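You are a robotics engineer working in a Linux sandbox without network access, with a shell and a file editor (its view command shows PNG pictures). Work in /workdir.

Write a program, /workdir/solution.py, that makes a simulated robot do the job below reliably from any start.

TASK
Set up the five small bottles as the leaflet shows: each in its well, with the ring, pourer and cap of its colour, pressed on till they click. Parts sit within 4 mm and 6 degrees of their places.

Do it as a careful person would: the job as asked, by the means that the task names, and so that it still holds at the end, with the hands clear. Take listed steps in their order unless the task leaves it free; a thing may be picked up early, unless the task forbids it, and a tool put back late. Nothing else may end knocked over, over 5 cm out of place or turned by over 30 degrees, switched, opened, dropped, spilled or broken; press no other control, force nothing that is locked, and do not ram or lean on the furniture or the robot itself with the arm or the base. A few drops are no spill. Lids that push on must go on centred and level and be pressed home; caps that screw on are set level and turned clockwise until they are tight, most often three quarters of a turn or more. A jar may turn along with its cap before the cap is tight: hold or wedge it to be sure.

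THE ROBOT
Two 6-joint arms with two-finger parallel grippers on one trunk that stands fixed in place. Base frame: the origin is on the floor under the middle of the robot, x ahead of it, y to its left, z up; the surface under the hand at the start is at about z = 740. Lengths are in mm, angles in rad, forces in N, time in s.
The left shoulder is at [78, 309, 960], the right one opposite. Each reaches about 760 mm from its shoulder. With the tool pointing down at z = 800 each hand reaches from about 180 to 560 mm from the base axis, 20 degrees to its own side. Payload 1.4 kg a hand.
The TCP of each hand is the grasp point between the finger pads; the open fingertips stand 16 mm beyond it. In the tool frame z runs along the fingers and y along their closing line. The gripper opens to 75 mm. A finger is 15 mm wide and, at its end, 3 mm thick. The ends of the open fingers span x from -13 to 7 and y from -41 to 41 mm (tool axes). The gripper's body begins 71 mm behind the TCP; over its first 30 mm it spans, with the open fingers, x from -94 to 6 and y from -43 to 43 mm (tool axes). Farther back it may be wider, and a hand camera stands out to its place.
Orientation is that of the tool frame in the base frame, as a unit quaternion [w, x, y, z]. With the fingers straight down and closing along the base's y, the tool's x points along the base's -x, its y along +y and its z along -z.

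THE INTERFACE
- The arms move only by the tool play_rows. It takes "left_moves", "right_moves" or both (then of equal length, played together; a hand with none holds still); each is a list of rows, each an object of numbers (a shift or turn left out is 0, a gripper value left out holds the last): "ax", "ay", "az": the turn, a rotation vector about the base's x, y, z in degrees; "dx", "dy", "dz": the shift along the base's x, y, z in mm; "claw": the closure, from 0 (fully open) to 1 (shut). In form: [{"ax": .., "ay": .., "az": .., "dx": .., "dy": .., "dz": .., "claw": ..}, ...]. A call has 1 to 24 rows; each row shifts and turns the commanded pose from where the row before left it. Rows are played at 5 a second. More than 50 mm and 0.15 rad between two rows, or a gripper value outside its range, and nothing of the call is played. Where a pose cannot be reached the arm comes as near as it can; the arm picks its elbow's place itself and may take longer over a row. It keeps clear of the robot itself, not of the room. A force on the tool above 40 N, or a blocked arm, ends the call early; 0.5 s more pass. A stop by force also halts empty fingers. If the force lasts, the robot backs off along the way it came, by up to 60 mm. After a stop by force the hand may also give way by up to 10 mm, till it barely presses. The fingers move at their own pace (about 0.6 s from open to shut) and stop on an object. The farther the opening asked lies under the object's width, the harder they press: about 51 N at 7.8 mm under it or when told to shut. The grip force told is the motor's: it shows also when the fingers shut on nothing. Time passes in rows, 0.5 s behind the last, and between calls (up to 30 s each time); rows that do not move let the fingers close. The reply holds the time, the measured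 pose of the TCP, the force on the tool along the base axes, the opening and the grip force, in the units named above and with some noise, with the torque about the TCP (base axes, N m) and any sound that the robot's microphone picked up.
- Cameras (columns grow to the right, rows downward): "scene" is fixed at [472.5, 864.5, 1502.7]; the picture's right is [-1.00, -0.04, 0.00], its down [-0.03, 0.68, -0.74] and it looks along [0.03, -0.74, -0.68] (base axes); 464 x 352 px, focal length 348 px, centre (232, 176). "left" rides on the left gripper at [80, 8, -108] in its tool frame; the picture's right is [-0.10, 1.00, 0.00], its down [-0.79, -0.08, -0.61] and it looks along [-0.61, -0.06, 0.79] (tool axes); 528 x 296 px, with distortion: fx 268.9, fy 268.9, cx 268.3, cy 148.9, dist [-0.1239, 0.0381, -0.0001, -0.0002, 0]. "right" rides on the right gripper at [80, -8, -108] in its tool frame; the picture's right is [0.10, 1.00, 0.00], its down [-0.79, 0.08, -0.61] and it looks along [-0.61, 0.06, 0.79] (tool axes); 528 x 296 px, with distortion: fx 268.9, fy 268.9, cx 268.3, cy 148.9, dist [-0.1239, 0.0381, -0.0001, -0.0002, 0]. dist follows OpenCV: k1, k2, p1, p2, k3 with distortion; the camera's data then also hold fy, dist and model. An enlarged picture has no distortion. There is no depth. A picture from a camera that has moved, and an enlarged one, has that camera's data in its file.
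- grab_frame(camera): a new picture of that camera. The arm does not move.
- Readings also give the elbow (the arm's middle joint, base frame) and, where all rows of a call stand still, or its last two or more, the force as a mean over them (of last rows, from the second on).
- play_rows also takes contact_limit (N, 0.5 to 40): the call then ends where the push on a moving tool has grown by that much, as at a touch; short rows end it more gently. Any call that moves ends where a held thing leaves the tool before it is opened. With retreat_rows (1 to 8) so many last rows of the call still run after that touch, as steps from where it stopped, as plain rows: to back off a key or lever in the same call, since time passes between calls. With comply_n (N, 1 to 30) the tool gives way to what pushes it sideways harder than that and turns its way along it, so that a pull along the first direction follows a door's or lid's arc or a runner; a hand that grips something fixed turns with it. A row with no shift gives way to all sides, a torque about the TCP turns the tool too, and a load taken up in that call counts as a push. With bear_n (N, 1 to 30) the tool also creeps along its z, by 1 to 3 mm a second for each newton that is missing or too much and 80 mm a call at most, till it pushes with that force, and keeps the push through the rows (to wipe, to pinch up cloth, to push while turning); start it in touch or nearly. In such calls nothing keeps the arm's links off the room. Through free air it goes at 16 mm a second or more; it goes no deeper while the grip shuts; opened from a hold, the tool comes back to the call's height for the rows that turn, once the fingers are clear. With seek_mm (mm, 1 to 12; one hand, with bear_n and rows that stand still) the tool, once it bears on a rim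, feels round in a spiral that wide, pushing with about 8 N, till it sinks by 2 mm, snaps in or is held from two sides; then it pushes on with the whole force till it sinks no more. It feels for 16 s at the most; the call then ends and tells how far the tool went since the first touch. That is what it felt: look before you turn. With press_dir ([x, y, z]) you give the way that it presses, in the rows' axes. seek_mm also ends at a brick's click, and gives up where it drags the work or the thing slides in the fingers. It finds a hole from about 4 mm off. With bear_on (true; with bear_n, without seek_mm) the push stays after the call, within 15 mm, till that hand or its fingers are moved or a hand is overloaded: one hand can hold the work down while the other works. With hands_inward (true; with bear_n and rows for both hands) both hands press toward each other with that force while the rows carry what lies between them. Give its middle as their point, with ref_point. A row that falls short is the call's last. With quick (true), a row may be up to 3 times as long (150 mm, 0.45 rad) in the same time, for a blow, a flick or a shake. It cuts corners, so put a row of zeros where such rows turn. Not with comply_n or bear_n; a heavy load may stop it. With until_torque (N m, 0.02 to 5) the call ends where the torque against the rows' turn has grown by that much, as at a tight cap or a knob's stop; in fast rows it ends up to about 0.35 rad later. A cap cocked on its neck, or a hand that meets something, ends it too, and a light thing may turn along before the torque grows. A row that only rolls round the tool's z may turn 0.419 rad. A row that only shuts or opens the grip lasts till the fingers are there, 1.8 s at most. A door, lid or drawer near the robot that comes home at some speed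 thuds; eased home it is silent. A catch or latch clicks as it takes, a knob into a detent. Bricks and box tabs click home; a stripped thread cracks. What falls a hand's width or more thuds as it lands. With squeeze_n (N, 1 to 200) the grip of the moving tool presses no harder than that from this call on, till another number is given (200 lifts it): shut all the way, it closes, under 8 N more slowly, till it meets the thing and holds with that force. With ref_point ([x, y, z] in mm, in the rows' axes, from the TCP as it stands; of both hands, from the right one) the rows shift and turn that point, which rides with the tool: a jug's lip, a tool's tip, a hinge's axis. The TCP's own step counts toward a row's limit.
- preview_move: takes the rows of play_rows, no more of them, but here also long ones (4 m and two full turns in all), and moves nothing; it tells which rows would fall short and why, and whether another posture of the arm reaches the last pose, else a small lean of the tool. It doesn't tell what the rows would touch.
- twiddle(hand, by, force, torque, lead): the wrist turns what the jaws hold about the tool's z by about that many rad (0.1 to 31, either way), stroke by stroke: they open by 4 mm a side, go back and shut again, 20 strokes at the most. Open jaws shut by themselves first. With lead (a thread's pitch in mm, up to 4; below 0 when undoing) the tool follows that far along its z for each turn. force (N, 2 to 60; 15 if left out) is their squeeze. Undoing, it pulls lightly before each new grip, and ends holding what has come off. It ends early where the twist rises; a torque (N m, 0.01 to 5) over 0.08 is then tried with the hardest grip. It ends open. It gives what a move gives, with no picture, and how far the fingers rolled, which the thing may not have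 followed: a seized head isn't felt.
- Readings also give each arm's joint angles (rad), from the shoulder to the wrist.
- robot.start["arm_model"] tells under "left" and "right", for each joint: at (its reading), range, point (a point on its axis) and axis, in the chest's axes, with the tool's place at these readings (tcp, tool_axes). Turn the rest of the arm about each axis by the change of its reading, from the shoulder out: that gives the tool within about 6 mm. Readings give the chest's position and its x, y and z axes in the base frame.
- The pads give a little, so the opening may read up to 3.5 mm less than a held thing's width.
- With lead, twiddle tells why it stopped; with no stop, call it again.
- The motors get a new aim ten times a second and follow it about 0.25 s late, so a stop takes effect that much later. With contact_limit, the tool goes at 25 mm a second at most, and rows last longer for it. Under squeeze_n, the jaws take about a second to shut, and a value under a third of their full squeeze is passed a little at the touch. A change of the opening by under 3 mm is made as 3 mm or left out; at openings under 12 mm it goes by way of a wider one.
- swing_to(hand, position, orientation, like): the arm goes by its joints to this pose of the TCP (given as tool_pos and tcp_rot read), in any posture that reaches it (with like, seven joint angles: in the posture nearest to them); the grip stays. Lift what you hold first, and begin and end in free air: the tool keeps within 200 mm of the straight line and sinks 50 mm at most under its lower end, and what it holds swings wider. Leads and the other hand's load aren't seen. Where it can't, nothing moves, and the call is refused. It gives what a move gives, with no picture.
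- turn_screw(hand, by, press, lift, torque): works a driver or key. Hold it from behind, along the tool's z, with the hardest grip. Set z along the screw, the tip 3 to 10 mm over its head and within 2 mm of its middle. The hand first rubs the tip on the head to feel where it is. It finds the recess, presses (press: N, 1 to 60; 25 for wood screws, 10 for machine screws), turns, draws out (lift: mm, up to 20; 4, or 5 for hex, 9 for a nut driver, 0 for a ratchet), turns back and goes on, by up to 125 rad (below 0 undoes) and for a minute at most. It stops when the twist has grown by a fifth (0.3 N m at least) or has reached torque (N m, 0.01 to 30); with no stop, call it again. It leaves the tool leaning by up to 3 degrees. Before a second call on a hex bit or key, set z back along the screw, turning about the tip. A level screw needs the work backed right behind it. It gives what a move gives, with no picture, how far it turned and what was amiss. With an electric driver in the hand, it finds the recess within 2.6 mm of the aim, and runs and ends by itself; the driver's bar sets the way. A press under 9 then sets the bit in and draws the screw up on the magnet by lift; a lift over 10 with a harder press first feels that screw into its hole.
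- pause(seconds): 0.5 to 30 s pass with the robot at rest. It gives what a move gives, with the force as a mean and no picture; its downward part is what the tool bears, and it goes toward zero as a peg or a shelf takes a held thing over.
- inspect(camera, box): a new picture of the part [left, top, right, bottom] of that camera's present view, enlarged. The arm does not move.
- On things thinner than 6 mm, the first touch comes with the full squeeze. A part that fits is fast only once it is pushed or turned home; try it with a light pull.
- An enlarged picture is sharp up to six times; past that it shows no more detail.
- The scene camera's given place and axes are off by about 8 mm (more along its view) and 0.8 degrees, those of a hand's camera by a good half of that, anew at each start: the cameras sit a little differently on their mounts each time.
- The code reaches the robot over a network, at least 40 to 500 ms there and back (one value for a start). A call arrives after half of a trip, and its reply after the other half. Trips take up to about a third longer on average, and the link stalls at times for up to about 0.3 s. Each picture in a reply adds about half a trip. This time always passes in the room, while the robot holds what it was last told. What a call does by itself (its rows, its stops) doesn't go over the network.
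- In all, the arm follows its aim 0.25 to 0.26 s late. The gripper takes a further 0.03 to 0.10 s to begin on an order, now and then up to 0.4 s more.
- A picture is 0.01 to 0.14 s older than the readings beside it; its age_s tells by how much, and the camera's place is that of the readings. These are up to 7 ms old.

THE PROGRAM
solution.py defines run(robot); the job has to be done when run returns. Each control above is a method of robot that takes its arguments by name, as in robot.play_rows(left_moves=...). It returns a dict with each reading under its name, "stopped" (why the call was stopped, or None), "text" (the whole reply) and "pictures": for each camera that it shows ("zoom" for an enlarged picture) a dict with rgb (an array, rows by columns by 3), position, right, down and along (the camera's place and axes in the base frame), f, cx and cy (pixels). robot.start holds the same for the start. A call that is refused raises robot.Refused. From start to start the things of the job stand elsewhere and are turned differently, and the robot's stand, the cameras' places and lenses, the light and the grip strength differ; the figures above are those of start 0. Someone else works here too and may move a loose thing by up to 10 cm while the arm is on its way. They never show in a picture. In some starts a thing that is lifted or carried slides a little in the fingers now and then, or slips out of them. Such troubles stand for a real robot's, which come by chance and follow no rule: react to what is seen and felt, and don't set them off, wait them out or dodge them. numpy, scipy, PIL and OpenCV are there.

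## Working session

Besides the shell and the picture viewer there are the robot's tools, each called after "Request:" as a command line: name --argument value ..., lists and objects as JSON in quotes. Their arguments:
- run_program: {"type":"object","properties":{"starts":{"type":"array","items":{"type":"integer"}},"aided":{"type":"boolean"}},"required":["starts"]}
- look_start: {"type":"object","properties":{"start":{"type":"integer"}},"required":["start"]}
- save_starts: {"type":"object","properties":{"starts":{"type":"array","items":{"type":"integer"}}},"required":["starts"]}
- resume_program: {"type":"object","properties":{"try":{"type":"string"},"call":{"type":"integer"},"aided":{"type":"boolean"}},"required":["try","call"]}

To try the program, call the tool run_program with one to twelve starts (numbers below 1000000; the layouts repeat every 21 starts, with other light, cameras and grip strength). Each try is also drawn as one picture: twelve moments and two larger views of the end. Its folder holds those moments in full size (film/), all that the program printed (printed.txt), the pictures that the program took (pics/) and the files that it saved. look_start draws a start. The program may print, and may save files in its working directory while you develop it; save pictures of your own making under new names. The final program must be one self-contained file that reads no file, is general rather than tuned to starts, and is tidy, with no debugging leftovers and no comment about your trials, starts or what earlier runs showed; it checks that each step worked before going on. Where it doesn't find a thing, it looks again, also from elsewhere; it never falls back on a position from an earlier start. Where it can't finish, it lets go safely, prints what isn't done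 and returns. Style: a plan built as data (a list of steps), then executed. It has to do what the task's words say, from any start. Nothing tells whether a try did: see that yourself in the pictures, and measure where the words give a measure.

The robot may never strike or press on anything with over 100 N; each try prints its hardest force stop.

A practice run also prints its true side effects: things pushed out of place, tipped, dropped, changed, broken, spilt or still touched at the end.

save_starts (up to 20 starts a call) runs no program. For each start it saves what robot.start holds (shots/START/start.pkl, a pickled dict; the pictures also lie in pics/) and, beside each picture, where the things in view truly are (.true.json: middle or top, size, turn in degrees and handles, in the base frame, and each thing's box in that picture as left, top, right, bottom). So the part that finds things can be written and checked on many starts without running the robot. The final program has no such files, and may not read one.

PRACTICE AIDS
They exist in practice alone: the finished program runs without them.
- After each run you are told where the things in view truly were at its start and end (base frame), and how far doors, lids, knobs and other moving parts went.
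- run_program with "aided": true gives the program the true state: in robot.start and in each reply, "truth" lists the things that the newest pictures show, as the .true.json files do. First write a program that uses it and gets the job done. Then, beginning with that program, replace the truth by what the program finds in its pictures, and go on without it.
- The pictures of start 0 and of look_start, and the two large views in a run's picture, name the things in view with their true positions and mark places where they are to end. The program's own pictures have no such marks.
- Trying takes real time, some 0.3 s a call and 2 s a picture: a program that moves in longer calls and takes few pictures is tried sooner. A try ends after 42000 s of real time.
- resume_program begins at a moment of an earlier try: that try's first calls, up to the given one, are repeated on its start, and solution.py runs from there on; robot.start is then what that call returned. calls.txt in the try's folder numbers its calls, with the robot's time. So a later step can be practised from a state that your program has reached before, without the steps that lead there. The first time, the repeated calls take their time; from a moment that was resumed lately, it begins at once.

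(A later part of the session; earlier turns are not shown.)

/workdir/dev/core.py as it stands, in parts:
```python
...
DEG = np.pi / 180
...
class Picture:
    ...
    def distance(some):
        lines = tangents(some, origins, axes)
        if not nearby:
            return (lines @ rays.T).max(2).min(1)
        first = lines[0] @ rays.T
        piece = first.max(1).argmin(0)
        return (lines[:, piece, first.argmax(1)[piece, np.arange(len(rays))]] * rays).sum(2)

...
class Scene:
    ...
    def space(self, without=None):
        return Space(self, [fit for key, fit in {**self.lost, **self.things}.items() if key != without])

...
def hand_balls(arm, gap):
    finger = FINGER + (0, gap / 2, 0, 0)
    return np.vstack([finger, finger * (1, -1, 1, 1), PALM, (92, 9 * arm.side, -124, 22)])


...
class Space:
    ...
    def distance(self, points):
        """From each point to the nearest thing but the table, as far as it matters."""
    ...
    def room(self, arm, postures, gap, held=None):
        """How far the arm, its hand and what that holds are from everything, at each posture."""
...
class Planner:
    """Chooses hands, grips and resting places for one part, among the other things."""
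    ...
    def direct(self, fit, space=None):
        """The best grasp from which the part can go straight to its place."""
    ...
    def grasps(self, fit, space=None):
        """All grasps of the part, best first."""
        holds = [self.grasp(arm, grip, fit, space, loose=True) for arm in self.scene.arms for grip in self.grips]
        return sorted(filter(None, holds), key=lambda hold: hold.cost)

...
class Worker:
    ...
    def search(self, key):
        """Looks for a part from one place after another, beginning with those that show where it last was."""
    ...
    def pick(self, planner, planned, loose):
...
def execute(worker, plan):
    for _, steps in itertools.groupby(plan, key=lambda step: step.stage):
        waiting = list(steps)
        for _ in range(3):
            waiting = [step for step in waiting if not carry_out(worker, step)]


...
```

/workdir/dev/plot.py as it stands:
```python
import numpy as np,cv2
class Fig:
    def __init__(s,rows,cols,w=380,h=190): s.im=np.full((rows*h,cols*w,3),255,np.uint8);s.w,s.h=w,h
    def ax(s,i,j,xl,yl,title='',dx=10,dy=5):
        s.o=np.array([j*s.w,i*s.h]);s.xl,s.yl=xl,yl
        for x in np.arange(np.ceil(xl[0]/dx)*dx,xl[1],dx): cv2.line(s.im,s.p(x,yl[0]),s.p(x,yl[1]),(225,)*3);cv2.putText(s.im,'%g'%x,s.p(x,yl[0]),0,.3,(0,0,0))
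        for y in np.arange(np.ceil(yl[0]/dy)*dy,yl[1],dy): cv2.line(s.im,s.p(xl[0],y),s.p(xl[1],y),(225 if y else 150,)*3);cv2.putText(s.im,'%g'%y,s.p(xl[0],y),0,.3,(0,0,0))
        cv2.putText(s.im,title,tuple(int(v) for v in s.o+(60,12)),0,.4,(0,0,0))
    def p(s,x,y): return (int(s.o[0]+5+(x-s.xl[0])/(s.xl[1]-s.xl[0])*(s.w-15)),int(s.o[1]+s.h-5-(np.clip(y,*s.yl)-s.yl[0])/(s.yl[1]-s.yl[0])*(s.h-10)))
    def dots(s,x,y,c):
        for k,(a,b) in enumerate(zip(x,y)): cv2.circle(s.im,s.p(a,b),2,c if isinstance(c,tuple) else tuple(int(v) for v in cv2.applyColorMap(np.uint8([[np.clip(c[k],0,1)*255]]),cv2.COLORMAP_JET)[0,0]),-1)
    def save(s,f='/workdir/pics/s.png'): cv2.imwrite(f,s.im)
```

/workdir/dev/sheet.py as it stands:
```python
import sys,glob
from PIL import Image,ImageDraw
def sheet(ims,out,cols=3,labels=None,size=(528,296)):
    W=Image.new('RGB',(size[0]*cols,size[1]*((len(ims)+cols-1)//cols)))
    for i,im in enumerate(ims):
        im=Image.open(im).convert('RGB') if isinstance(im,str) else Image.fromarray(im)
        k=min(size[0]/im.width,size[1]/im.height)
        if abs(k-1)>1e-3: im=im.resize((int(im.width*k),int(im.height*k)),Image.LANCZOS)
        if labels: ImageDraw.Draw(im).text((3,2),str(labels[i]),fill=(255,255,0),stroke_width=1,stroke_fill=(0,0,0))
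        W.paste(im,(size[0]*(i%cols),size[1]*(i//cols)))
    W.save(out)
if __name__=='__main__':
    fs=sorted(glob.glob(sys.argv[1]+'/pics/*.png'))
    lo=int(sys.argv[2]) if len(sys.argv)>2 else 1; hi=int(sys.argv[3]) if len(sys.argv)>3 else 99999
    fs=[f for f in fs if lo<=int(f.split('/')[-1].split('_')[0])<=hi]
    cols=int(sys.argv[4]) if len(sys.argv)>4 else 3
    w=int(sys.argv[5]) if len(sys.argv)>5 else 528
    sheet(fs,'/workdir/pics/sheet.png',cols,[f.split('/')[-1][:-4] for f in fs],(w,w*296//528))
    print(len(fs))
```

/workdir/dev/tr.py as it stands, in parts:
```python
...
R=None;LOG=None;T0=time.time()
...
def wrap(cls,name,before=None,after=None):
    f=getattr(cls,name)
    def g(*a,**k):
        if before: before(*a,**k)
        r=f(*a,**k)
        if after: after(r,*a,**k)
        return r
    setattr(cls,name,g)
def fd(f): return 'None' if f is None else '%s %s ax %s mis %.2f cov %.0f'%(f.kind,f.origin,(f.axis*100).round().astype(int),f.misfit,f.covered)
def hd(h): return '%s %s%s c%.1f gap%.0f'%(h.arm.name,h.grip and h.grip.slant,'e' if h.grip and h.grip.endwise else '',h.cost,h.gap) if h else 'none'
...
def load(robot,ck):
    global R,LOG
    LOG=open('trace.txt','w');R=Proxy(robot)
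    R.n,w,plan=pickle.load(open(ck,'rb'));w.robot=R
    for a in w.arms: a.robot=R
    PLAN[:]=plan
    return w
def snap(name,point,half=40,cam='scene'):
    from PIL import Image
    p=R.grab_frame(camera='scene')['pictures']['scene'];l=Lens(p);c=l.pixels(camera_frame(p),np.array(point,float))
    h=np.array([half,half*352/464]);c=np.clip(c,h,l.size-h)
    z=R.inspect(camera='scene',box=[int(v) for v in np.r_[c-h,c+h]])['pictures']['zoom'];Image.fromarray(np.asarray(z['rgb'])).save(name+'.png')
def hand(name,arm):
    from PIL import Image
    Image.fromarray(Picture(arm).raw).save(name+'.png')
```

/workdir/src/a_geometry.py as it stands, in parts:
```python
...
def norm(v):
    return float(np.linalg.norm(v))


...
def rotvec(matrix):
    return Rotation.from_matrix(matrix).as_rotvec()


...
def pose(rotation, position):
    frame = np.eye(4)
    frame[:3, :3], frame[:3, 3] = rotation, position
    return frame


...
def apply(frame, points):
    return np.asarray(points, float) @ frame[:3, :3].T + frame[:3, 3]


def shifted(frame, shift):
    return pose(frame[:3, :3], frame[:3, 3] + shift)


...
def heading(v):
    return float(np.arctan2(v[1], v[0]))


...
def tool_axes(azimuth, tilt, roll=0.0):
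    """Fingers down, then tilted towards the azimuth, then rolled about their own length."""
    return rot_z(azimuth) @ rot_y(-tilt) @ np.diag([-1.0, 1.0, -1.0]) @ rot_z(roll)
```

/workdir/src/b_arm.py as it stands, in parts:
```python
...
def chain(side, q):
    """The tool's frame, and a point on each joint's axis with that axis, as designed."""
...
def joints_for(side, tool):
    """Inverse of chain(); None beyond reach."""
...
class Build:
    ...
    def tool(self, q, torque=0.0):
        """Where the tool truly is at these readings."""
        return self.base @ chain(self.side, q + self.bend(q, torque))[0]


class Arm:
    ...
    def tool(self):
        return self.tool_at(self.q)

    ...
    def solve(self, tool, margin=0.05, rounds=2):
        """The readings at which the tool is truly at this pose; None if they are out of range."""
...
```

View /workdir/pics/s.png

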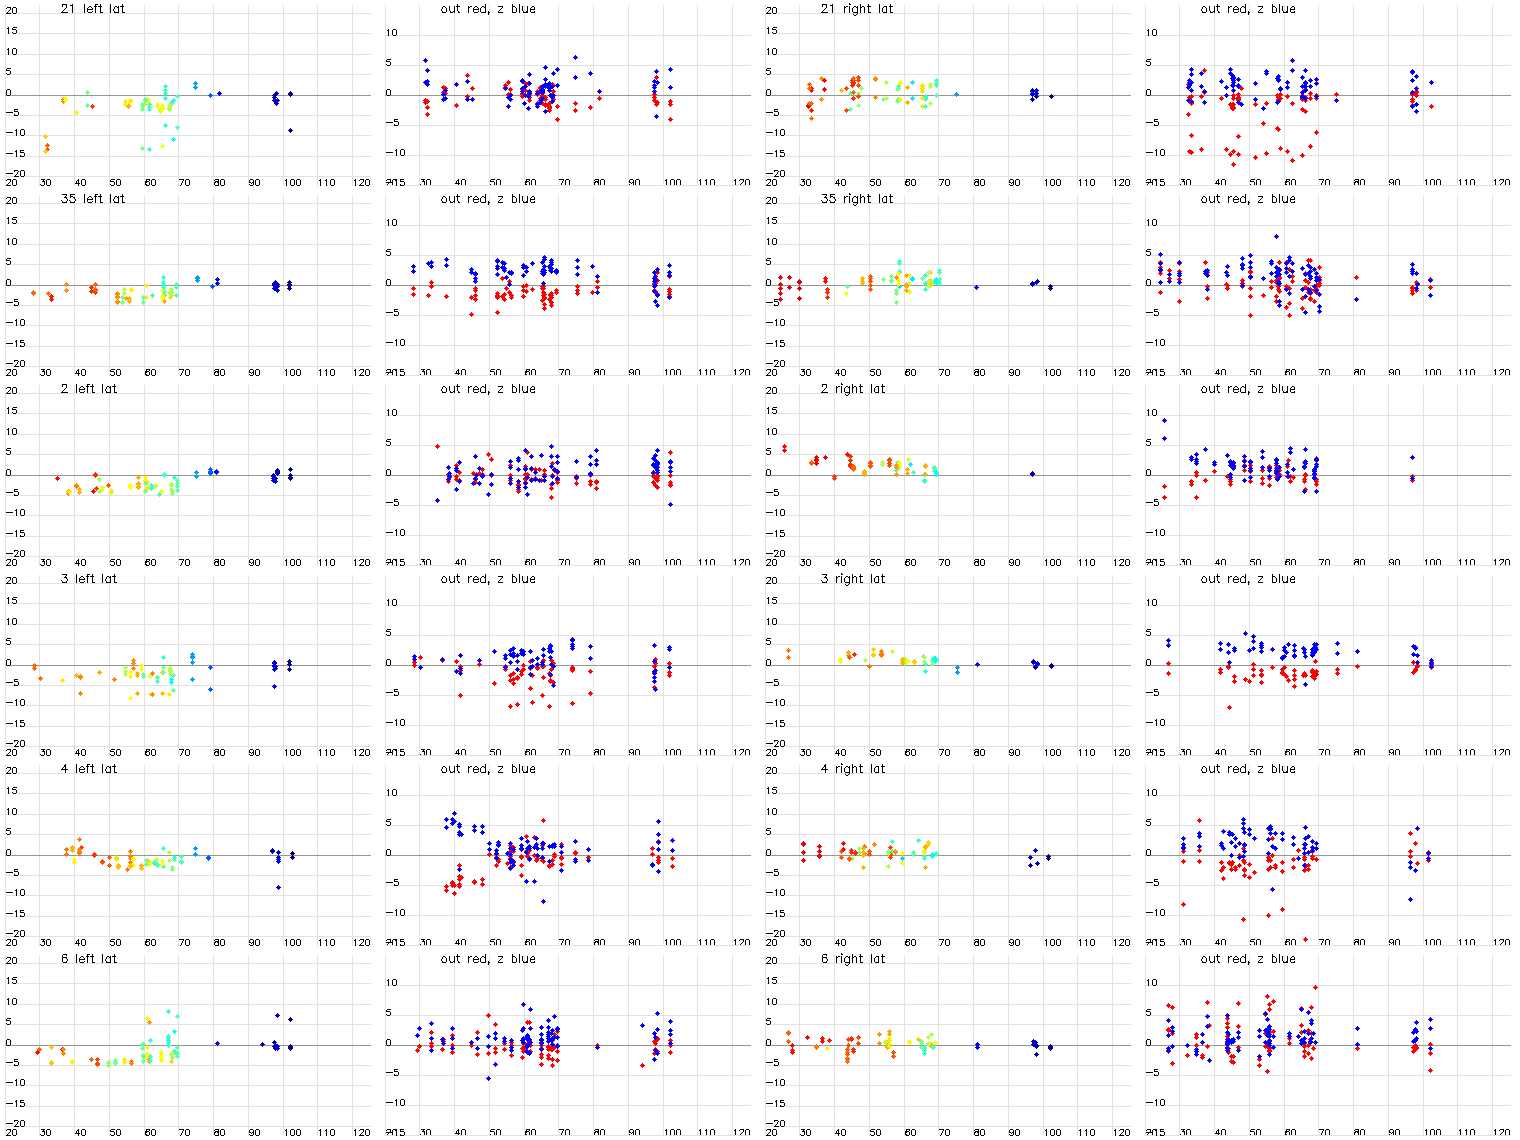

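```bash
cd /workdir
awk '$1>=150 && $1<=215' runs/037_start31/trace.txt | cut -c1-200; echo; awk '$1>=1118 && $1<=1160' runs/037_start31/trace.txt | cut -c1-200; grep -h -A1 "last look" runs/037_*/trace.txt | grep refind | awk '{$1="";$2="";print}' | sort | awk '{print}' | python3 -c "
import sys,re,numpy as np,collections
D=collections.defaultdict(list)
for l in sys.stdin:
    k=l.split()[1];n=re.findall(r'-?\d+\.?\d*',l)
    if len(n)>=6: D[k].append(list(map(float,n[:6])))
    else: print(l)
for k,v in D.items():
    v=np.array(v);print(k,len(v),'xy',np.percentile(np.hypot(v[:,0],v[:,1]),[50,90,100]).round(1),'z',np.percentile(v[:,2],[0,10,50,90,100]).round(1),'mis',np.percentile(v[:,4],[50,90,100]),'cov',np.percentile(v[:,5],[0,10,50]))"
```

```text
 151   174  last look
 152   174     refind cap d [ 1.9  0.3 -2. ] tilt 0.4 mis 0.03 cov 56
 156   180  reached err [ 0.1  0.4 -0. ] turn 0.3
 158   183  picked gap 30.3 cap [-0.  16.  10.8] ax [  -1 -100    0] mis 1.00 cov 0
 158   183 put_down
 164   194  left at cap [357.  159.9 749.3] ax [-13 -99  -3] mis 1.00 cov 0
 164   194 ===== move_aside ('cap', 'purple') real 216
 164   194 pick ('cap', 'purple') left 0e c3.8 gap49 relay
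 167   199     refind cap d [ 1.9  3.3 -0.9] tilt 0.3 mis 0.32 cov 54
 167   199  measure cap [602.4 354.1 749.3] ax [-51 -86  -3] mis 0.32 cov 54 was [600.5 350.8 749.3]
 170   203  last look
 171   203     refind cap d [-0.9 -2.2 -0.8] tilt 0.5 mis 0.02 cov 46
 180   217  reached err [  6.5  -2.  -21.2] turn 1.3
 183   222 !! the purple cap: the fingers did not close on it as they should
 183   222 pick ('cap', 'purple') left 0e c4.3 gap49 relay
 186   225     refind cap d [-0.2  0.4 -0.9] tilt 0.1 mis 0.35 cov 53
 186   225  measure cap [602.2 354.6 749.3] ax [-51 -86  -3] mis 0.35 cov 53 was [602.4 354.1 749.3]
 189   229  last look
 190   229     refind cap d [-0.6 -2.7 -0.6] tilt 0.9 mis 0.03 cov 46
 193   233  reached err [-0.7  0.1 -0.4] turn 0.3
 195   237  picked gap 30.3 cap [ 1.6 15.5 11.7] ax [   0 -100    0] mis 1.00 cov 0
 195   237 put_down
 201   249  left at cap [376.6  -6.5 749.3] ax [-44 -90  -3] mis 1.00 cov 0
 201   249 ===== move_aside ('pourer', 'purple') real 260
 201   249 pick ('pourer', 'purple') left 40 c12.0 gap40 relay
 204   254     refind pourer d [ 0.6 -0.9 -0.4] tilt 0.1 mis 0.42 cov 37
 204   254  measure pourer [507.7 289.6 765.5] ax [  0   0 100] mis 0.42 cov 37 was [507.  290.5 765.5]
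 207   257  last look
 208   257     refind pourer d [-0.1 -1.8 -1.3] tilt 0.2 mis 0.44 cov 38
 210   261  reached err [ 0.4 -0.   0.3] turn 0.2
 212   264  picked gap 20.4 pourer [11.3  0.  22.5] ax [-64   0 -77] mis 1.00 cov 0
 212   264 put_down
 215   269     refind pourer d [-0.5  0.  -2.6] tilt 0.4 mis 0.23 cov 78

1120  1582  measure cap [234.2 174.3 749.3] ax [-39 -92  -3] mis 0.08 cov 102 was [233.6 173.6 749.3]
1122  1586  last look
1123  1586     refind cap d [-0.5 -0.5  1.9] tilt 0.4 mis 0.02 cov 57
1132  1599  reached err [ -2.8  -2.6 -12.9] turn 0.5
1135  1604 !! the blue cap: the fingers did not close on it as they should
1135  1604 pick ('cap', 'blue') left 0e c1.2 gap49 relay
1138  1610  measure cap [232.2 172.9 749.3] ax [-39 -92  -3] mis 0.04 cov 93 was [234.2 174.3 749.3]
1140  1613 !! the blue cap: the left arm did not arrive
1143  1617 pick ('cap', 'blue') left 0e c1.2 gap49 relay
1146  1621  measure cap [231.7 172.2 749.3] ax [-39 -92  -3] mis 0.03 cov 89 was [232.2 172.9 749.3]
1148  1624  last look
1149  1624     refind cap d [-0.2 -0.1  1.4] tilt 0.0 mis 0.02 cov 85
1158  1634  reached err [ 3.1 -1.8  1. ] turn 0.9
1160  1637  picked gap 30.3 cap [-3.8 14.5  8.3] ax [   0 -100    0] mis 1.00 cov 0
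1160  1637 put_down
bottle 31 xy [0.9 1.8 1.9] z [-4.  -2.5 -1.1  0.2  1.2] mis [0.24 0.4  0.53] cov [29. 55. 76.]
cap 43 xy [1.7 2.5 4.2] z [-3.5 -1.8 -0.2  1.2  2.2] mis [0.06  0.118 0.46 ] cov [42.  56.2 89. ]
pourer 43 xy [1.1 2.6 3.7] z [-2.1 -1.4  0.4  2.7  3.8] mis [0.06  0.222 0.44 ] cov [ 38.   81.6 120. ]
ring 29 xy [0.7 2.6 3.3] z [-2.  -1.6 -0.7  0.3  1.2] mis [0.06 0.25 0.37] cov [46.  68.8 95. ]
```

```bash
cd /workdir && ls runs/037_start31/ck_* | tr '\n' ' ' | sed 's#runs/037_start31/##g'; cat > solution.py <<'E'
import sys;sys.path.insert(0,'/workdir/dev')
import tr
from tr import *
class Done(Exception): pass
def run(robot):
    w=tr.load(robot,'/workdir/runs/037_start31/ck_0164.pkl')
    def after(r,w,a,t,s):
        print('err',t[:3,3]-a.tool[:3,3],'q',a.q/DEG,'goal',a.solve(t,0)/DEG,'start',a.solve(s,0)/DEG,tr.R.last['left_ft_force'],tr.R.last['left_torque'],'tool',a.tool[:3,3],a.tool[:3,2],'room',w.scene.space(('cap','purple')).room(a,[a.q,a.solve(t,0)],a.gap))
        snap('a',a.tool[:3,3]+(-30,0,60),70);hand('h',a);raise Done
    tr.wrap(Worker,'reach',None,after)
    try: execute(w,list(tr.PLAN))
    except Done: pass
E
```

```text
ck_0145.pkl ck_0164.pkl ck_0201.pkl ck_0220.pkl ck_0253.pkl ck_0292.pkl ck_0321.pkl ck_0360.pkl ck_0394.pkl ck_0426.pkl ck_0457.pkl ck_0487.pkl ck_0520.pkl ck_0551.pkl ck_0618.pkl ck_0696.pkl ck_0745.pkl ck_0826.pkl ck_0902.pkl ck_0965.pkl ck_1019.pkl ck_1073.pkl ck_1117.pkl ck_1216.pkl ck_1219.pkl ck_1222.pkl ck_1225.pkl ck_1228.pkl 
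```

Request:
resume_program --try "037_start31" --call 164

```text
start 31: the program ran to its end; ended at 214 s after 18 calls; force stops 0; side effects: none; picture: runs/043_start31/film.png
truly, at the start (base frame, mm): small vodka bottle middle [384.0, -113.0, 817.0], turned -104.0 degrees; orange neck ring middle [300.0, 249.0, 748.0], turned 154.0 degrees; small schnapps bottle middle [678.0, 533.0, 817.0], turned 84.0 degrees; red neck ring middle [449.0, 682.0, 748.0], turned -54.0 degrees; small puree bottle middle [438.0, -36.0, 817.0], turned -96.0 degrees; purple neck ring middle [374.0, 295.0, 748.0], turned 175.0 degrees; small cordial bottle middle [536.0, 640.0, 817.0], turned 168.0 degrees; green neck ring middle [357.0, 216.0, 748.0], turned -132.0 degrees; small syrup bottle middle [429.0, 417.0, 817.0], turned 56.0 degrees; blue neck ring middle [325.0, 380.0, 748.0], turned 35.0 degrees; orange pourer middle [230.0, 44.0, 753.0], turned -113.0 degrees; orange dust cap middle [400.0, 541.0, 749.0], turned -95.0 degrees; red pourer middle [535.0, -6.0, 752.0], turned -41.0 degrees; red dust cap middle [612.0, 436.0, 749.0], turned 118.0 degrees; purple pourer middle [511.0, 289.0, 776.0], turned 77.0 degrees; purple dust cap middle [598.0, 339.0, 749.0], turned -121.0 degrees
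truly, at the end (base frame, mm): small vodka bottle middle [384.0, -113.0, 817.0], turned -104.0 degrees; orange neck ring middle [300.0, 249.0, 748.0], turned 154.0 degrees; small schnapps bottle middle [678.0, 533.0, 817.0], turned 84.0 degrees; red neck ring middle [449.0, 682.0, 748.0], turned -54.0 degrees; small puree bottle middle [438.0, -36.0, 817.0], turned -96.0 degrees; purple neck ring middle [374.0, 295.0, 748.0], turned 175.0 degrees; small cordial bottle middle [536.0, 640.0, 817.0], turned 168.0 degrees; green neck ring middle [357.0, 216.0, 748.0], turned -132.0 degrees; small syrup bottle middle [429.0, 417.0, 817.0], turned 56.0 degrees; blue neck ring middle [325.0, 380.0, 748.0], turned 35.0 degrees; orange pourer middle [230.0, 44.0, 753.0], turned -113.0 degrees; orange dust cap middle [400.0, 541.0, 749.0], turned -95.0 degrees; red pourer middle [535.0, -6.0, 752.0], turned -41.0 degrees; red dust cap middle [612.0, 436.0, 749.0], turned 118.0 degrees; purple pourer middle [511.0, 289.0, 776.0], turned 77.0 degrees; purple dust cap middle [598.0, 339.0, 749.0], turned -121.0 degrees
err [-0.3 -0.6 -1.2] q [ -4.6  69.   45.8  50.2  83.4 -25.7] goal [ -4.5  69.2  45.8  50.3  83.5 -25.8] start [ -4.9  64.2  48.5  52.6  83.4 -26.2] [-0.3, 0.4, 0.0] [0.05, -0.01, 0.02] tool [592.  342.5 760.6] [ 0.2 -0.1 -1. ] room [2.4 2.2]
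```

```bash
cd /workdir && python3 -c "
import sys;sys.path.insert(0,'dev')
from sheet import sheet
d='runs/043_start31/'
sheet([d+'a.png',d+'h.png'],'pics/s.png',2,size=(640,480))"; cat runs/043_start31/trace.txt; sed -n 168,184p runs/037_start31/calls.txt
```

```text
 164     0 ===== move_aside ('cap', 'purple') real 100
 164     0 pick ('cap', 'purple') left 0e c3.8 gap49 relay
 167   199     refind cap d [ 1.8  3.3 -1. ] tilt 0.3 mis 0.32 cov 53
 167   199  measure cap [602.2 354.2 749.3] ax [-51 -86  -3] mis 0.32 cov 53 was [600.5 350.8 749.3]
 170   203  last look
 171   203     refind cap d [-1.  -2.4 -0.9] tilt 0.6 mis 0.02 cov 46
 179   212  reached err [-0.3 -0.6 -1.2] turn 0.2
168 199.8 s grab_frame
169 201.4 s play_rows
170 202.9 s play_rows
171 203.1 s inspect
172 204.8 s play_rows
173 206.1 s play_rows
174 207.4 s play_rows
175 208.9 s play_rows
176 210.4 s play_rows
177 212.3 s play_rows
178 214.0 s play_rows
179 215.7 s play_rows
180 217.4 s play_rows
181 218.9 s play_rows
182 220.5 s play_rows
183 222.0 s play_rows
184 224.1 s play_rows
```

View /workdir/pics/s.png

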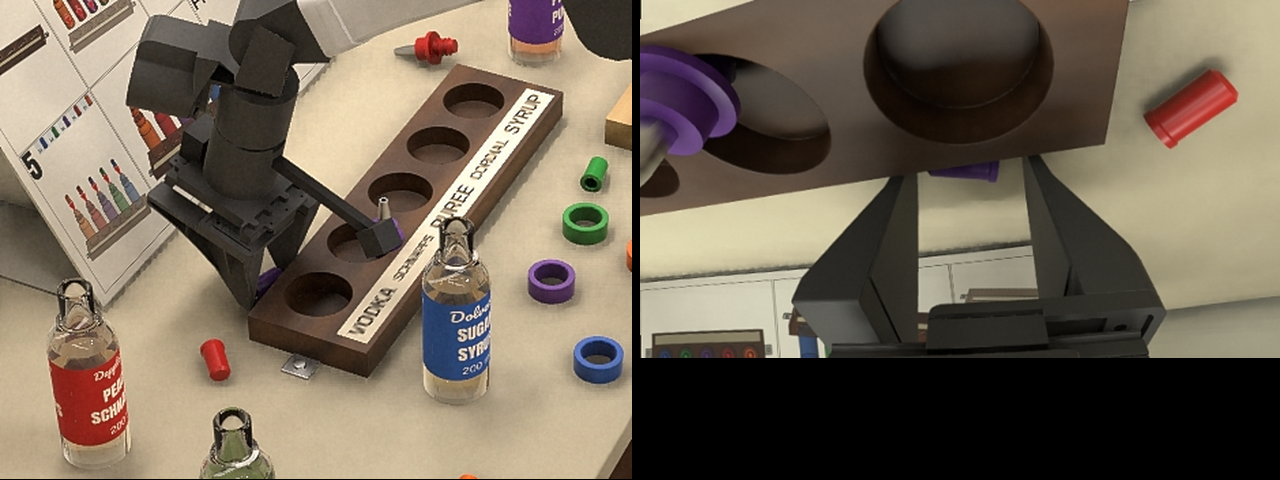

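```bash
cd /workdir/dev && cat > t22.py <<'E'
import tr,pickle
from tr import *
n,w,plan=pickle.load(open('/workdir/runs/037_start31/ck_1117.pkl','rb'))
key=('cap','blue');p=Planner(w.scene,key);f=w.scene.things[key]
print(fd(f))
for h in p.grasps(f)[:4]:
    a=h.arm;q=a.solve(h.tool);print(hd(h),q/DEG,h.tool[:3,3],h.tool[:3,2],h.tool[:3,0],p.space.room(a,[q],h.gap))
    b=hand_balls(a,h.gap);pts=apply(h.tool,b[:,:3]);d=p.space.distance(pts)-b[:,3]
    for i in np.argsort(d)[:3]: print('   ',b[i],pts[i],d[i])
    print('   ',chain(a.side,q)[1])
E
python3 t22.py; ls ../runs/037_start31/film; ls ../runs/037_start31/pics | tail -30 | tr '\n' ' '; ls ../runs/037_start31/rf_11[2-6]*
```

```text
cap [233.6 173.6 749.3] ax [-39 -92  -3] mis 0.02 cov 81
left 0e c0.8 gap49 [ 34.8  38.  117.   43.7  85.5  10.6] [231.1 157.8 759.1] [-0.3  0.1 -0.9] [-0.9  0.4  0.3] [6.9]
    [-77.5 -31.9 -63.    7.4] [305.7  91.9 791.8] 16.385289906906888
    [  92.    9. -124.   22.] [194.  183.2 907.1] 16.87429123432201
    [-59.3 -30.7 -46.    6.2] [285.1 101.9 782. ] 18.590337537523197
    [[  60.   300.   919.1]
 [  76.4  288.6  960. ]
 [ 210.   195.9 1167.9]
 [ 339.6  105.9  971.1]
 [ 320.1  119.5  901. ]
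 [ 320.1  119.5  901. ]]
left -116 c0.9 gap35 [ 11.1  23.8 148.8  11.8  66.1  76.7] [227.9 159.8 757.8] [-0.2 -0.4 -0.9] [-0.4 -0.8  0.4] [5.5]
    [  92.    9. -124.   22.] [206.6 132.3 908.5] 28.355572777405
    [  1.  38. -76.   5.] [204.4 202.2 827.6] 37.44607578067803
    [ -9.  28. -86.  15.] [218.8 210.5 832.7] 41.778616836181385
    [[  60.   300.   919.1]
 [  79.6  296.2  960. ]
 [ 184.2  275.7 1201.6]
 [ 273.7  258.2  966.4]
 [ 268.2  259.3  892.6]
 [ 268.2  259.3  892.6]]
left 112 c1.2 gap35 [ 36.2  11.4 150.2  12.5  69.9 -76.3] [227.7 159.5 759. ] [-0.1 -0.3 -0.9] [ 0.4  0.9 -0.3] [3.4]
    [-89. -38. -76.   5.] [170.4 121.1 860.8] 3.390255452836584
    [-79. -28. -86.  15.] [184.6 129.  866.8] 7.573436703828861
    [-77.5 -24.8 -63.    7.4] [185.  121.9 844.7] 15.600812913745795
    [[  60.   300.   919.1]
 [  76.1  288.2  960. ]
 [ 118.4  257.2 1218.8]
 [ 226.5  178.1 1005. ]
 [ 232.5  173.7  931.4]
 [ 232.5  173.7  931.4]]
right 0e c1.2 gap49 [57.7 67.7 55.6 60.5 68.9 79.1] [231.1 157.8 759.1] [-0.3  0.1 -0.9] [-0.9  0.4  0.3] [6.9]
    [  92.   -9. -124.   22.] [187.  166.6 907.1] 11.373461698306464
    [-77.5 -31.9 -63.    7.4] [305.7  91.9 791.8] 16.385289906906888
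    [-59.3 -30.7 -46.    6.2] [285.1 101.9 782. ] 18.590337537523197
    [[  60.  -300.   919.1]
 [  70.7 -283.1  960. ]
 [ 201.3  -76.6 1060. ]
 [ 328.4  124.2  975.5]
 [ 325.8  120.   901.7]
 [ 325.8  120.   901.7]]
00_0s.png
01_70s.png
02_127s.png
03_282s.png
04_427s.png
05_631s.png
06_718s.png
07_911s.png
08_1096s.png
09_1399s.png
10_1540s.png
11_1736s.png
910_zoom.json 910_zoom.png 918_zoom.json 918_zoom.png 922_zoom.json 922_zoom.png 926_zoom.json 926_zoom.png 927_scene.json 927_scene.png 939_zoom.json 939_zoom.png 957_zoom.json 957_zoom.png 960_zoom.json 960_zoom.png 969_zoom.json 969_zoom.png 978_zoom.json 978_zoom.png 981_zoom.json 981_zoom.png 986_zoom.json 986_zoom.png 991_zoom.json 991_zoom.png 995_zoom.json 995_zoom.png 996_scene.json 996_scene.png ../runs/037_start31/rf_1123_cap.pkl
../runs/037_start31/rf_1149_cap.pkl
```

```bash
cd /workdir && cat > solution.py <<'E'
import sys;sys.path.insert(0,'/workdir/dev')
import tr
from tr import *
class Done(Exception): pass
def run(robot):
    w=tr.load(robot,'/workdir/runs/037_start31/ck_0164.pkl');key=('cap','blue')
    def after(r,w,a,t,s):
        print('err',t[:3,3]-a.tool[:3,3],'q',a.q/DEG,'goal',a.solve(t,0)/DEG,'aim',joints_for(1,a.aim)/DEG,tr.R.last['left_ft_force'],tr.R.last['left_torque'],'tool',a.tool[:3,3],a.tool[:3,2],'room',w.scene.space(key).room(a,[a.q,a.solve(t,0)],a.gap))
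        snap('a',a.tool[:3,3]+(-30,0,90),70);hand('h',a);raise Done
    tr.wrap(Worker,'reach',None,after)
    tr.wrap(Arm,'send',None,lambda r,a,c,**k:print('  sent',c[-1]/DEG,'at',a.q/DEG))
    p=Planner(w.scene,key)
    try: w.pick(p,p.grasps(w.scene.things[key])[0],True)
    except Done: pass
E
```

```text
(no output)
```

Request:
resume_program --try "037_start31" --call 164

```text
start 31: the program ran to its end; ended at 206 s after 12 calls; force stops 0; side effects: none; picture: runs/044_start31/film.png
truly, at the start (base frame, mm): small vodka bottle middle [384.0, -113.0, 817.0], turned -104.0 degrees; orange neck ring middle [300.0, 249.0, 748.0], turned 154.0 degrees; small schnapps bottle middle [678.0, 533.0, 817.0], turned 84.0 degrees; red neck ring middle [449.0, 682.0, 748.0], turned -54.0 degrees; small puree bottle middle [438.0, -36.0, 817.0], turned -96.0 degrees; purple neck ring middle [374.0, 295.0, 748.0], turned 175.0 degrees; small cordial bottle middle [536.0, 640.0, 817.0], turned 168.0 degrees; green neck ring middle [357.0, 216.0, 748.0], turned -132.0 degrees; small syrup bottle middle [429.0, 417.0, 817.0], turned 56.0 degrees; blue neck ring middle [325.0, 380.0, 748.0], turned 35.0 degrees; orange pourer middle [230.0, 44.0, 753.0], turned -113.0 degrees; orange dust cap middle [400.0, 541.0, 749.0], turned -95.0 degrees; red pourer middle [535.0, -6.0, 752.0], turned -41.0 degrees; red dust cap middle [612.0, 436.0, 749.0], turned 118.0 degrees; purple pourer middle [511.0, 289.0, 776.0], turned 77.0 degrees; purple dust cap middle [598.0, 339.0, 749.0], turned -121.0 degrees
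truly, at the end (base frame, mm): small vodka bottle middle [384.0, -113.0, 817.0], turned -104.0 degrees; orange neck ring middle [300.0, 249.0, 748.0], turned 154.0 degrees; small schnapps bottle middle [678.0, 533.0, 817.0], turned 84.0 degrees; red neck ring middle [449.0, 682.0, 748.0], turned -54.0 degrees; small puree bottle middle [438.0, -36.0, 817.0], turned -96.0 degrees; purple neck ring middle [374.0, 295.0, 748.0], turned 175.0 degrees; small cordial bottle middle [536.0, 640.0, 817.0], turned 168.0 degrees; green neck ring middle [357.0, 216.0, 748.0], turned -132.0 degrees; small syrup bottle middle [429.0, 417.0, 817.0], turned 56.0 degrees; blue neck ring middle [325.0, 380.0, 748.0], turned 35.0 degrees; orange pourer middle [230.0, 44.0, 753.0], turned -113.0 degrees; orange dust cap middle [400.0, 541.0, 749.0], turned -95.0 degrees; red pourer middle [535.0, -6.0, 752.0], turned -41.0 degrees; red dust cap middle [612.0, 436.0, 749.0], turned 118.0 degrees; purple pourer middle [511.0, 289.0, 776.0], turned 77.0 degrees; purple dust cap middle [598.0, 339.0, 749.0], turned -121.0 degrees
  sent [ 33.9  33.7 106.3  59.3  85.5   9. ] at [ 33.6  33.1 106.   59.7  85.7   9.4]
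  sent [ 33.7  33.  105.7  59.9  85.7   9.4] at [ 33.6  33.1 106.   59.8  85.7   9.5]
  sent [ 33.7  33.  105.7  60.   85.8   9.5] at [ 33.6  33.1 105.9  59.8  85.7   9.5]
  sent [ 35.1  35.3 113.6  50.3  85.2  10.9] at [ 34.7  34.6 113.2  51.   85.5  10.4]
  sent [ 35.4  37.4 116.2  45.6  85.5  11.2] at [ 35.1  36.7 116.1  46.1  85.5  11. ]
  sent [ 35.5  38.6 117.4  43.1  85.   10.3] at [ 35.2  38.  117.2  43.7  85.4  10.8]
err [ 0.3 -0.2  0. ] q [ 35.2  38.  117.2  43.7  85.4  10.8] goal [ 35.2  37.9 117.2  43.6  85.4  10.8] aim [ 35.5  38.6 117.4  43.1  85.   10.3] [-0.3, 0.4, 1.5] [0.05, 0.0, -0.01] tool [228.9 156.7 759.1] [-0.3  0.1 -0.9] room [6.8 6.9]
```

```bash
cd /workdir && awk '$1>=1019 && $1<=1122' runs/037_start31/trace.txt | grep -v refind | cut -c1-220; grep -h ">>" runs/037_*/trace.txt | cut -c14- | sort | uniq -c | sort -rn | cut -c1-250 | head -20
```

```text
1019  1438 ===== fit ('cap', 'purple') real 1183
1019  1438 pick ('cap', 'purple') left 72 c0.6 gap35 
1022  1444  measure cap [376.6  -5.2 749.3] ax [-48 -88  -3] mis 0.04 cov 103 was [376.6  -6.5 749.3]
1024  1448  last look
1033  1456  reached err [ 0.3 -0.4 -0.6] turn 1.1
1036  1460  picked gap 15.5 cap [18.1  0.4 16.9] ax [-93   0 -36] mis 0.37 cov 46
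1036  1460 put_in
1040  1467  sight [ 1.4 -0.8  0. ] held cap [20.1  0.4 16.6] ax [-94  -1 -34] mis 0.30 cov 32
1044  1472  sight [-1.4 -0.2  0. ] held cap [18.8  0.5 17.6] ax [-89  -1 -45] mis 0.20 cov 31
1046  1473  hover [ 0.4  0.  32.9] lean 7.0 true rel [-2.   0.  -0.4] est [-1.5  0.5  0. ]
1051  1482  lowered True [1.5 0.1 0.8]
1053  1485 press
1056  1490  inspect left cap [505.  222.8 917.7] ax [ -2   0 100] mis 0.06 cov 41 off [-2.5 -3.   1.2]
1064  1501  reached err [-0.5  0.1 -0.5] turn 1.0
1067  1504    push 12 [503.1 223.6 945.2]
1068  1506    push 16 [502.9 223.2 944.4]
1069  1507    push 20 [503.4 223.3 943.5]
1070  1508    >> heard: snap
1070  1508    push 23 [502.9 223.7 941.6]
1073  1512 ===== fit ('cap', 'green') real 1244
1073  1512 pick ('cap', 'green') left 82 c0.6 gap35 
1076  1518  measure cap [356.3 161.2 749.3] ax [-11 -99  -3] mis 0.09 cov 100 was [357.  159.9 749.3]
1078  1521  last look
1082  1526  reached err [ 0.  -0.4 -1.1] turn 0.4
1085  1529  picked gap 15.5 cap [19.4  0.2 13.7] ax [-99  -1 -16] mis 0.04 cov 48
1085  1529 put_in
1088  1535  sight [2.  0.1 0. ] held cap [19.5 -0.1 14. ] ax [-99   0 -14] mis 0.03 cov 49
1092  1540  sight [0.7 0.8 0. ] held cap [19.8  0.9 13.8] ax [-99  -1 -14] mis 0.03 cov 54
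1093  1540  hover [-0.1 -0.3 31.9] lean 1.3 
1098  1549  lowered True [-0.8 -0.2 -0.9]
1100  1551 press
1103  1557  inspect left cap [485.5 155.  918.5] ax [ -1   1 100] mis 0.02 cov 44 off [-2.7  0.3  2. ]
1109  1566  reached err [-0.7  0.1 -1. ] turn 0.4
1112  1569    push 12 [482.1 156.7 946.8]
1113  1570    push 16 [481.7 156.8 945.6]
1114  1571    >> heard: snap
1114  1571    push 20 [480.7 157.5 943.7]
1117  1576 ===== fit ('cap', 'blue') real 1303
1117  1576 pick ('cap', 'blue') left 92 c5.1 gap35 
1120  1582  measure cap [234.2 174.3 749.3] ax [-39 -92  -3] mis 0.08 cov 102 was [233.6 173.6 749.3]
1122  1586  last look
     56  >> heard: snap
```

```bash
cd /workdir/dev && sed -i 's/for h in p.grasps(f)\[:4\]:/for h in [p.direct(f)]:/' t22.py && python3 t22.py; cat > ../solution.py <<'E'
import sys;sys.path.insert(0,'/workdir/dev')
import tr
from tr import *
class Done(Exception): pass
def run(robot):
    w=tr.load(robot,'/workdir/runs/037_start31/ck_0164.pkl');key=('cap','blue')
    n,w2,plan=pickle.load(open('/workdir/runs/037_start31/ck_1117.pkl','rb'))
    h=Planner(w2.scene,key).direct(w2.scene.things[key]);h.arm=w.arms[0];h.cost=20
    def after(r,w,a,t,s):
        print('err',t[:3,3]-a.tool[:3,3],'q',a.q/DEG,'goal',a.solve(t,0)/DEG,'aim',joints_for(1,a.aim)/DEG,tr.R.last['left_ft_force'],tr.R.last['left_torque'],'tool',a.tool[:3,3],a.tool[:3,2],'room',w.scene.space(key).room(a,[a.q,a.solve(t,0)],a.gap))
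        print(tr.R.last['text'][-300:]);snap('a',a.tool[:3,3]+(-30,0,90),70);hand('h',a);raise Done
    tr.wrap(Worker,'reach',None,after)
    tr.wrap(Arm,'send',None,lambda r,a,c,**k:print('  sent',c[-1]/DEG,'at',a.q/DEG,tr.R.last['left_ft_force']))
    p=Planner(w.scene,key)
    try: w.pick(p,h,False)
    except Done: pass
E
```

```text
cap [233.6 173.6 749.3] ax [-39 -92  -3] mis 0.02 cov 81
left 92 c5.1 gap35 [ 48.1  23.5 133.9  30.6  85.1 -65.3] [228.2 155.3 760.5] [-0.2  0.1 -1. ] [0.4 0.9 0. ] [4.8]
    [-89. -38. -76.   5.] [171.8  82.2 841.8] 4.828029929650768
    [-79. -28. -86.  15.] [186.3  87.  850. ] 9.349801191495402
    [-77.5 -24.8 -63.    7.4] [186.1  88.8 826.8] 16.729118797096657
    [[  60.   300.   919.1]
 [  73.4  285.1  960. ]
 [ 143.8  206.6 1202. ]
 [ 243.5   95.5  998.7]
 [ 236.6  103.3  925.4]
 [ 236.6  103.3  925.4]]
```

Request:
resume_program --try "037_start31" --call 164

```text
start 31: the program crashed; ended at 206 s after 9 calls; force stops 0; side effects: none; picture: runs/045_start31/film.png
truly, at the start (base frame, mm): small vodka bottle middle [384.0, -113.0, 817.0], turned -104.0 degrees; orange neck ring middle [300.0, 249.0, 748.0], turned 154.0 degrees; small schnapps bottle middle [678.0, 533.0, 817.0], turned 84.0 degrees; red neck ring middle [449.0, 682.0, 748.0], turned -54.0 degrees; small puree bottle middle [438.0, -36.0, 817.0], turned -96.0 degrees; purple neck ring middle [374.0, 295.0, 748.0], turned 175.0 degrees; small cordial bottle middle [536.0, 640.0, 817.0], turned 168.0 degrees; green neck ring middle [357.0, 216.0, 748.0], turned -132.0 degrees; small syrup bottle middle [429.0, 417.0, 817.0], turned 56.0 degrees; blue neck ring middle [325.0, 380.0, 748.0], turned 35.0 degrees; orange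 pourer middle [230.0, 44.0, 753.0], turned -113.0 degrees; orange dust cap middle [400.0, 541.0, 749.0], turned -95.0 degrees; red pourer middle [535.0, -6.0, 752.0], turned -41.0 degrees; red dust cap middle [612.0, 436.0, 749.0], turned 118.0 degrees; purple pourer middle [511.0, 289.0, 776.0], turned 77.0 degrees; purple dust cap middle [598.0, 339.0, 749.0], turned -121.0 degrees
truly, at the end (base frame, mm): small vodka bottle middle [384.0, -113.0, 817.0], turned -104.0 degrees; orange neck ring middle [300.0, 249.0, 748.0], turned 154.0 degrees; small schnapps bottle middle [678.0, 533.0, 817.0], turned 84.0 degrees; red neck ring middle [449.0, 682.0, 748.0], turned -54.0 degrees; small puree bottle middle [438.0, -36.0, 817.0], turned -96.0 degrees; purple neck ring middle [374.0, 295.0, 748.0], turned 175.0 degrees; small cordial bottle middle [536.0, 640.0, 817.0], turned 168.0 degrees; green neck ring middle [357.0, 216.0, 748.0], turned -132.0 degrees; small syrup bottle middle [429.0, 417.0, 817.0], turned 56.0 degrees; blue neck ring middle [325.0, 380.0, 748.0], turned 35.0 degrees; orange pourer middle [230.0, 44.0, 753.0], turned -113.0 degrees; orange dust cap middle [400.0, 541.0, 749.0], turned -95.0 degrees; red pourer middle [535.0, -6.0, 752.0], turned -41.0 degrees; red dust cap middle [612.0, 436.0, 749.0], turned 118.0 degrees; purple pourer middle [511.0, 289.0, 776.0], turned 77.0 degrees; purple dust cap middle [598.0, 339.0, 749.0], turned -121.0 degrees
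  sent [ 47.4  13.2 126.3  48.8  84.9 -66.8] at [ 46.9  14.  126.   48.1  85.1 -66.5] [1.0, -1.6, -0.4]
  sent [ 47.   13.9 125.7  48.3  85.1 -66.5] at [ 46.9  14.  126.   48.   85.2 -66.4] [0.3, 1.1, -0.1]
  sent [ 47.   13.9 125.7  48.2  85.2 -66.4] at [ 46.9  14.  126.   48.   85.2 -66.4] [0.4, -0.2, 0.1]
  sent [ 48.   18.9 131.3  38.3  85.2 -65.5] at [ 47.6  18.5 130.9  39.   85.1 -66. ] [0.4, -0.6, 1.2]
Traceback (most recent call last):
  File "solution.py", line 15, in run
    try: w.pick(p,h,False)
         ~~~~~~^^^^^^^^^^^
  File "/workdir/dev/tr.py", line 27, in g
    r=f(*a,**k)
  File "/workdir/dev/core.py", line 1741, in pick
    self.reach(arm, hold.tool, backed(hold.tool, APPROACH))
    ~~~~~~~~~~^^^^^^^^^^^^^^^^^^^^^^^^^^^^^^^^^^^^^^^^^^^^^
  File "/workdir/dev/tr.py", line 27, in g
    r=f(*a,**k)
  File "/workdir/dev/tr.py", line 27, in g
    r=f(*a,**k)
  File "/workdir/dev/core.py", line 1726, in reach
    arm.line(near, 12)
    ~~~~~~~~^^^^^^^^^^
  File "/workdir/dev/core.py", line 368, in line
    self.follow([np.where(moving, q, self.q) for q in path if q is not None], speed)
    ~~~~~~~~~~~^^^^^^^^^^^^^^^^^^^^^^^^^^^^^^^^^^^^^^^^^^^^^^^^^^^^^^^^^^^^^^^^^^^^^
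  File "/workdir/dev/core.py", line 352, in follow
    self.send(commands)
    ~~~~~~~~~^^^^^^^^^^
  File "/workdir/dev/tr.py", line 27, in g
    r=f(*a,**k)
  File "/workdir/dev/core.py", line 317, in send
    self.give_up('fell short')
    ~~~~~~~~~~~~^^^^^^^^^^^^^^
  File "/workdir/dev/core.py", line 321, in give_up
    raise Trouble(f'the {self.name} arm {why}')
core.Trouble: the left arm fell short
```

```bash
cd /workdir && cat runs/045_start31/trace.txt; python3 - <<'E'
import sys;sys.path.insert(0,'dev')
from sheet import sheet
import glob
fs=sorted(glob.glob('runs/045_start31/film/*.png'));print(fs)
E
```

```text
 164     0 pick ('cap', 'blue') left 92 c20.0 gap35 
 167   200  measure cap [233.1 173.8 749.3] ax [-39 -92  -3] mis 0.03 cov 108 was [233.6 173.6 749.3]
 170   203  last look
 171   203     refind cap d [ 0.2 -0.5  1.3] tilt 0.3 mis 0.02 cov 58
 172   205    >> left hand out of reach, approached as far as the arm can: row 3 (row 3: the arm would meet the robot's body; short by 7.0 mm and 0.0 rad)
['runs/045_start31/film/00_193s.png', 'runs/045_start31/film/01_193s.png', 'runs/045_start31/film/02_193s.png', 'runs/045_start31/film/03_203s.png', 'runs/045_start31/film/04_203s.png', 'runs/045_start31/film/05_203s.png', 'runs/045_start31/film/06_203s.png', 'runs/045_start31/film/07_203s.png', 'runs/045_start31/film/08_203s.png', 'runs/045_start31/film/09_206s.png', 'runs/045_start31/film/10_206s.png', 'runs/045_start31/film/11_206s.png']
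```

View /workdir/runs/045_start31/film.png

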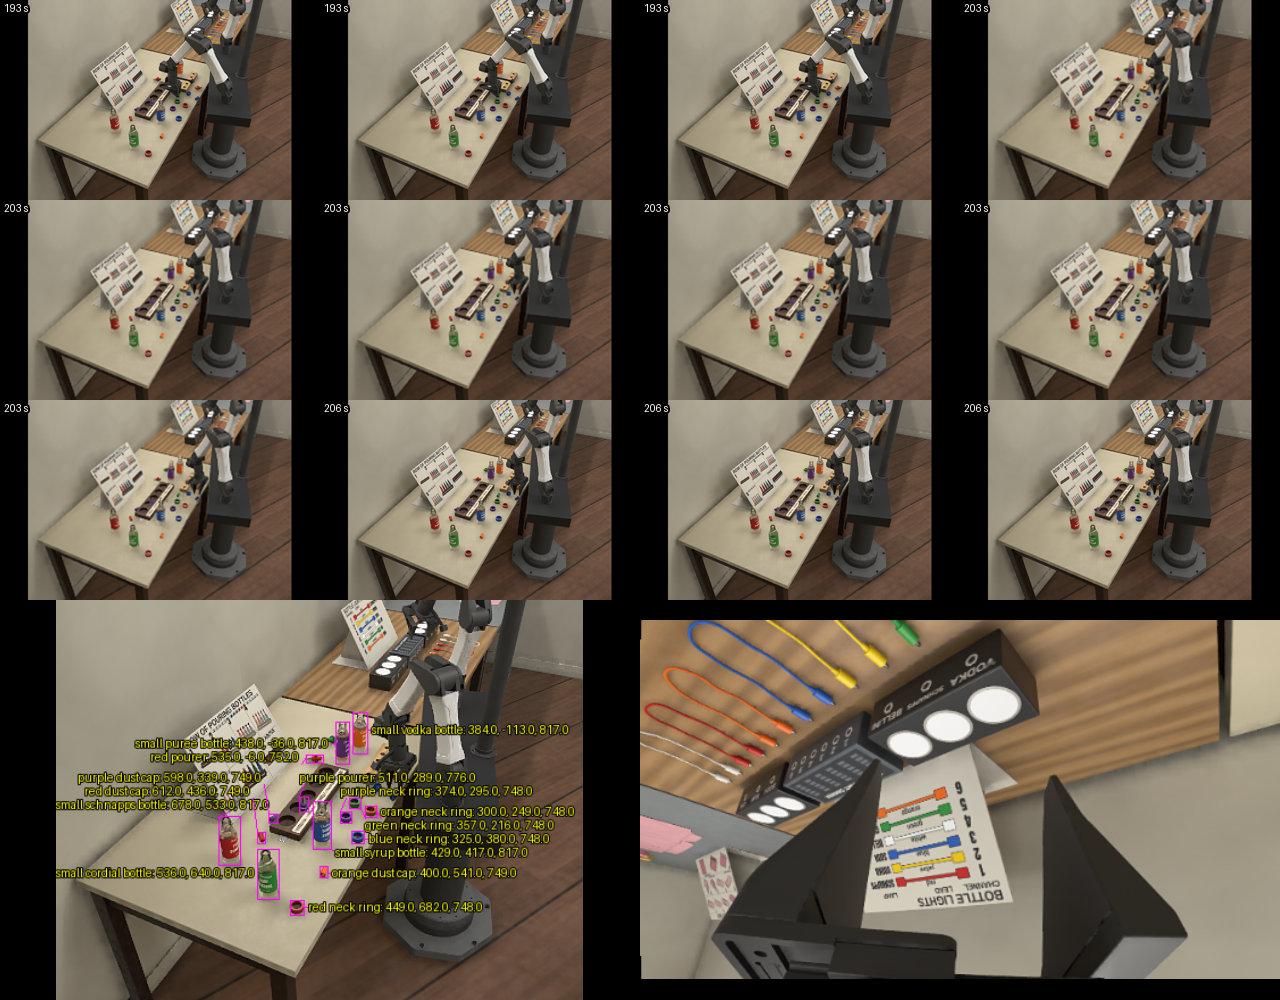

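```bash
cd /workdir && cat > solution.py <<'E'
import sys;sys.path.insert(0,'/workdir/dev')
import tr,re
from tr import *
def run(robot):
    w=tr.load(robot,'/workdir/runs/037_start31/ck_0164.pkl');a=w.arms[0];R=tr.R
    sp=w.scene.space();out=[]
    def rows(p,frames):
        r=[]
        for g in frames:
            r.append(dict(zip(('dx','dy','dz','ax','ay','az'),map(float,np.r_[g[:3,3]-p[:3,3],rotvec(g[:3,:3]@p[:3,:3].T)/DEG]))));p=g
        return r
    first=True
    for y,z,tilt,roll in [(150,760,0,0),(150,760,-20,0),(150,760,20,0),(150,760,0,60),(150,760,0,-60),(150,760,0,90),(150,760,0,-90),(150,760,-15,-60),(150,760,-20,60),(150,760,15,-60),(0,760,0,0),(0,760,0,-40),(0,760,0,50),(0,760,20,50),(0,760,-20,0),(0,800,0,50),(0,850,0,50),(0,880,30,50),(-50,760,30,0),(-50,760,45,0)]:
        def fr(x): return pose(tool_axes(heading(np.array([x-60,y-300])),tilt*DEG,roll*DEG),(x,y,z))
        def dist(f):
            b=hand_balls(a,a.gap);p=apply(f,b[:,:3]);be=np.maximum(np.array([-80,-440,805])-p,p-np.array([162,440,885]))
            d=np.linalg.norm(np.maximum(be,0),axis=1)+np.minimum(be.max(1),0)-b[:,3];return d.min(),b[d.argmin()],p[d.argmin()]
        x0=next(x for x in range(400,100,-1) if dist(fr(x))[0]<45)
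        fs=[fr(x0-3*k) for k in range(21)]
        t=R.preview_move(left_moves=rows(a.aim,[shifted(fs[0],(60,0,120)),shifted(fs[0],(30,0,40))]+fs))['text']
        if first: print(t[:600]);first=False
        m=re.search(r'row (\d+)',t)
        k=int(m.group(1))-3 if m else None
        print(y,z,tilt,roll,k,'%.1f %s %s'%dist(fs[k]) if k is not None and 0<=k<21 else '',re.findall(r'row \d+: ([^;)]*)',t)[:1])
E
```

```text
(no output)
```

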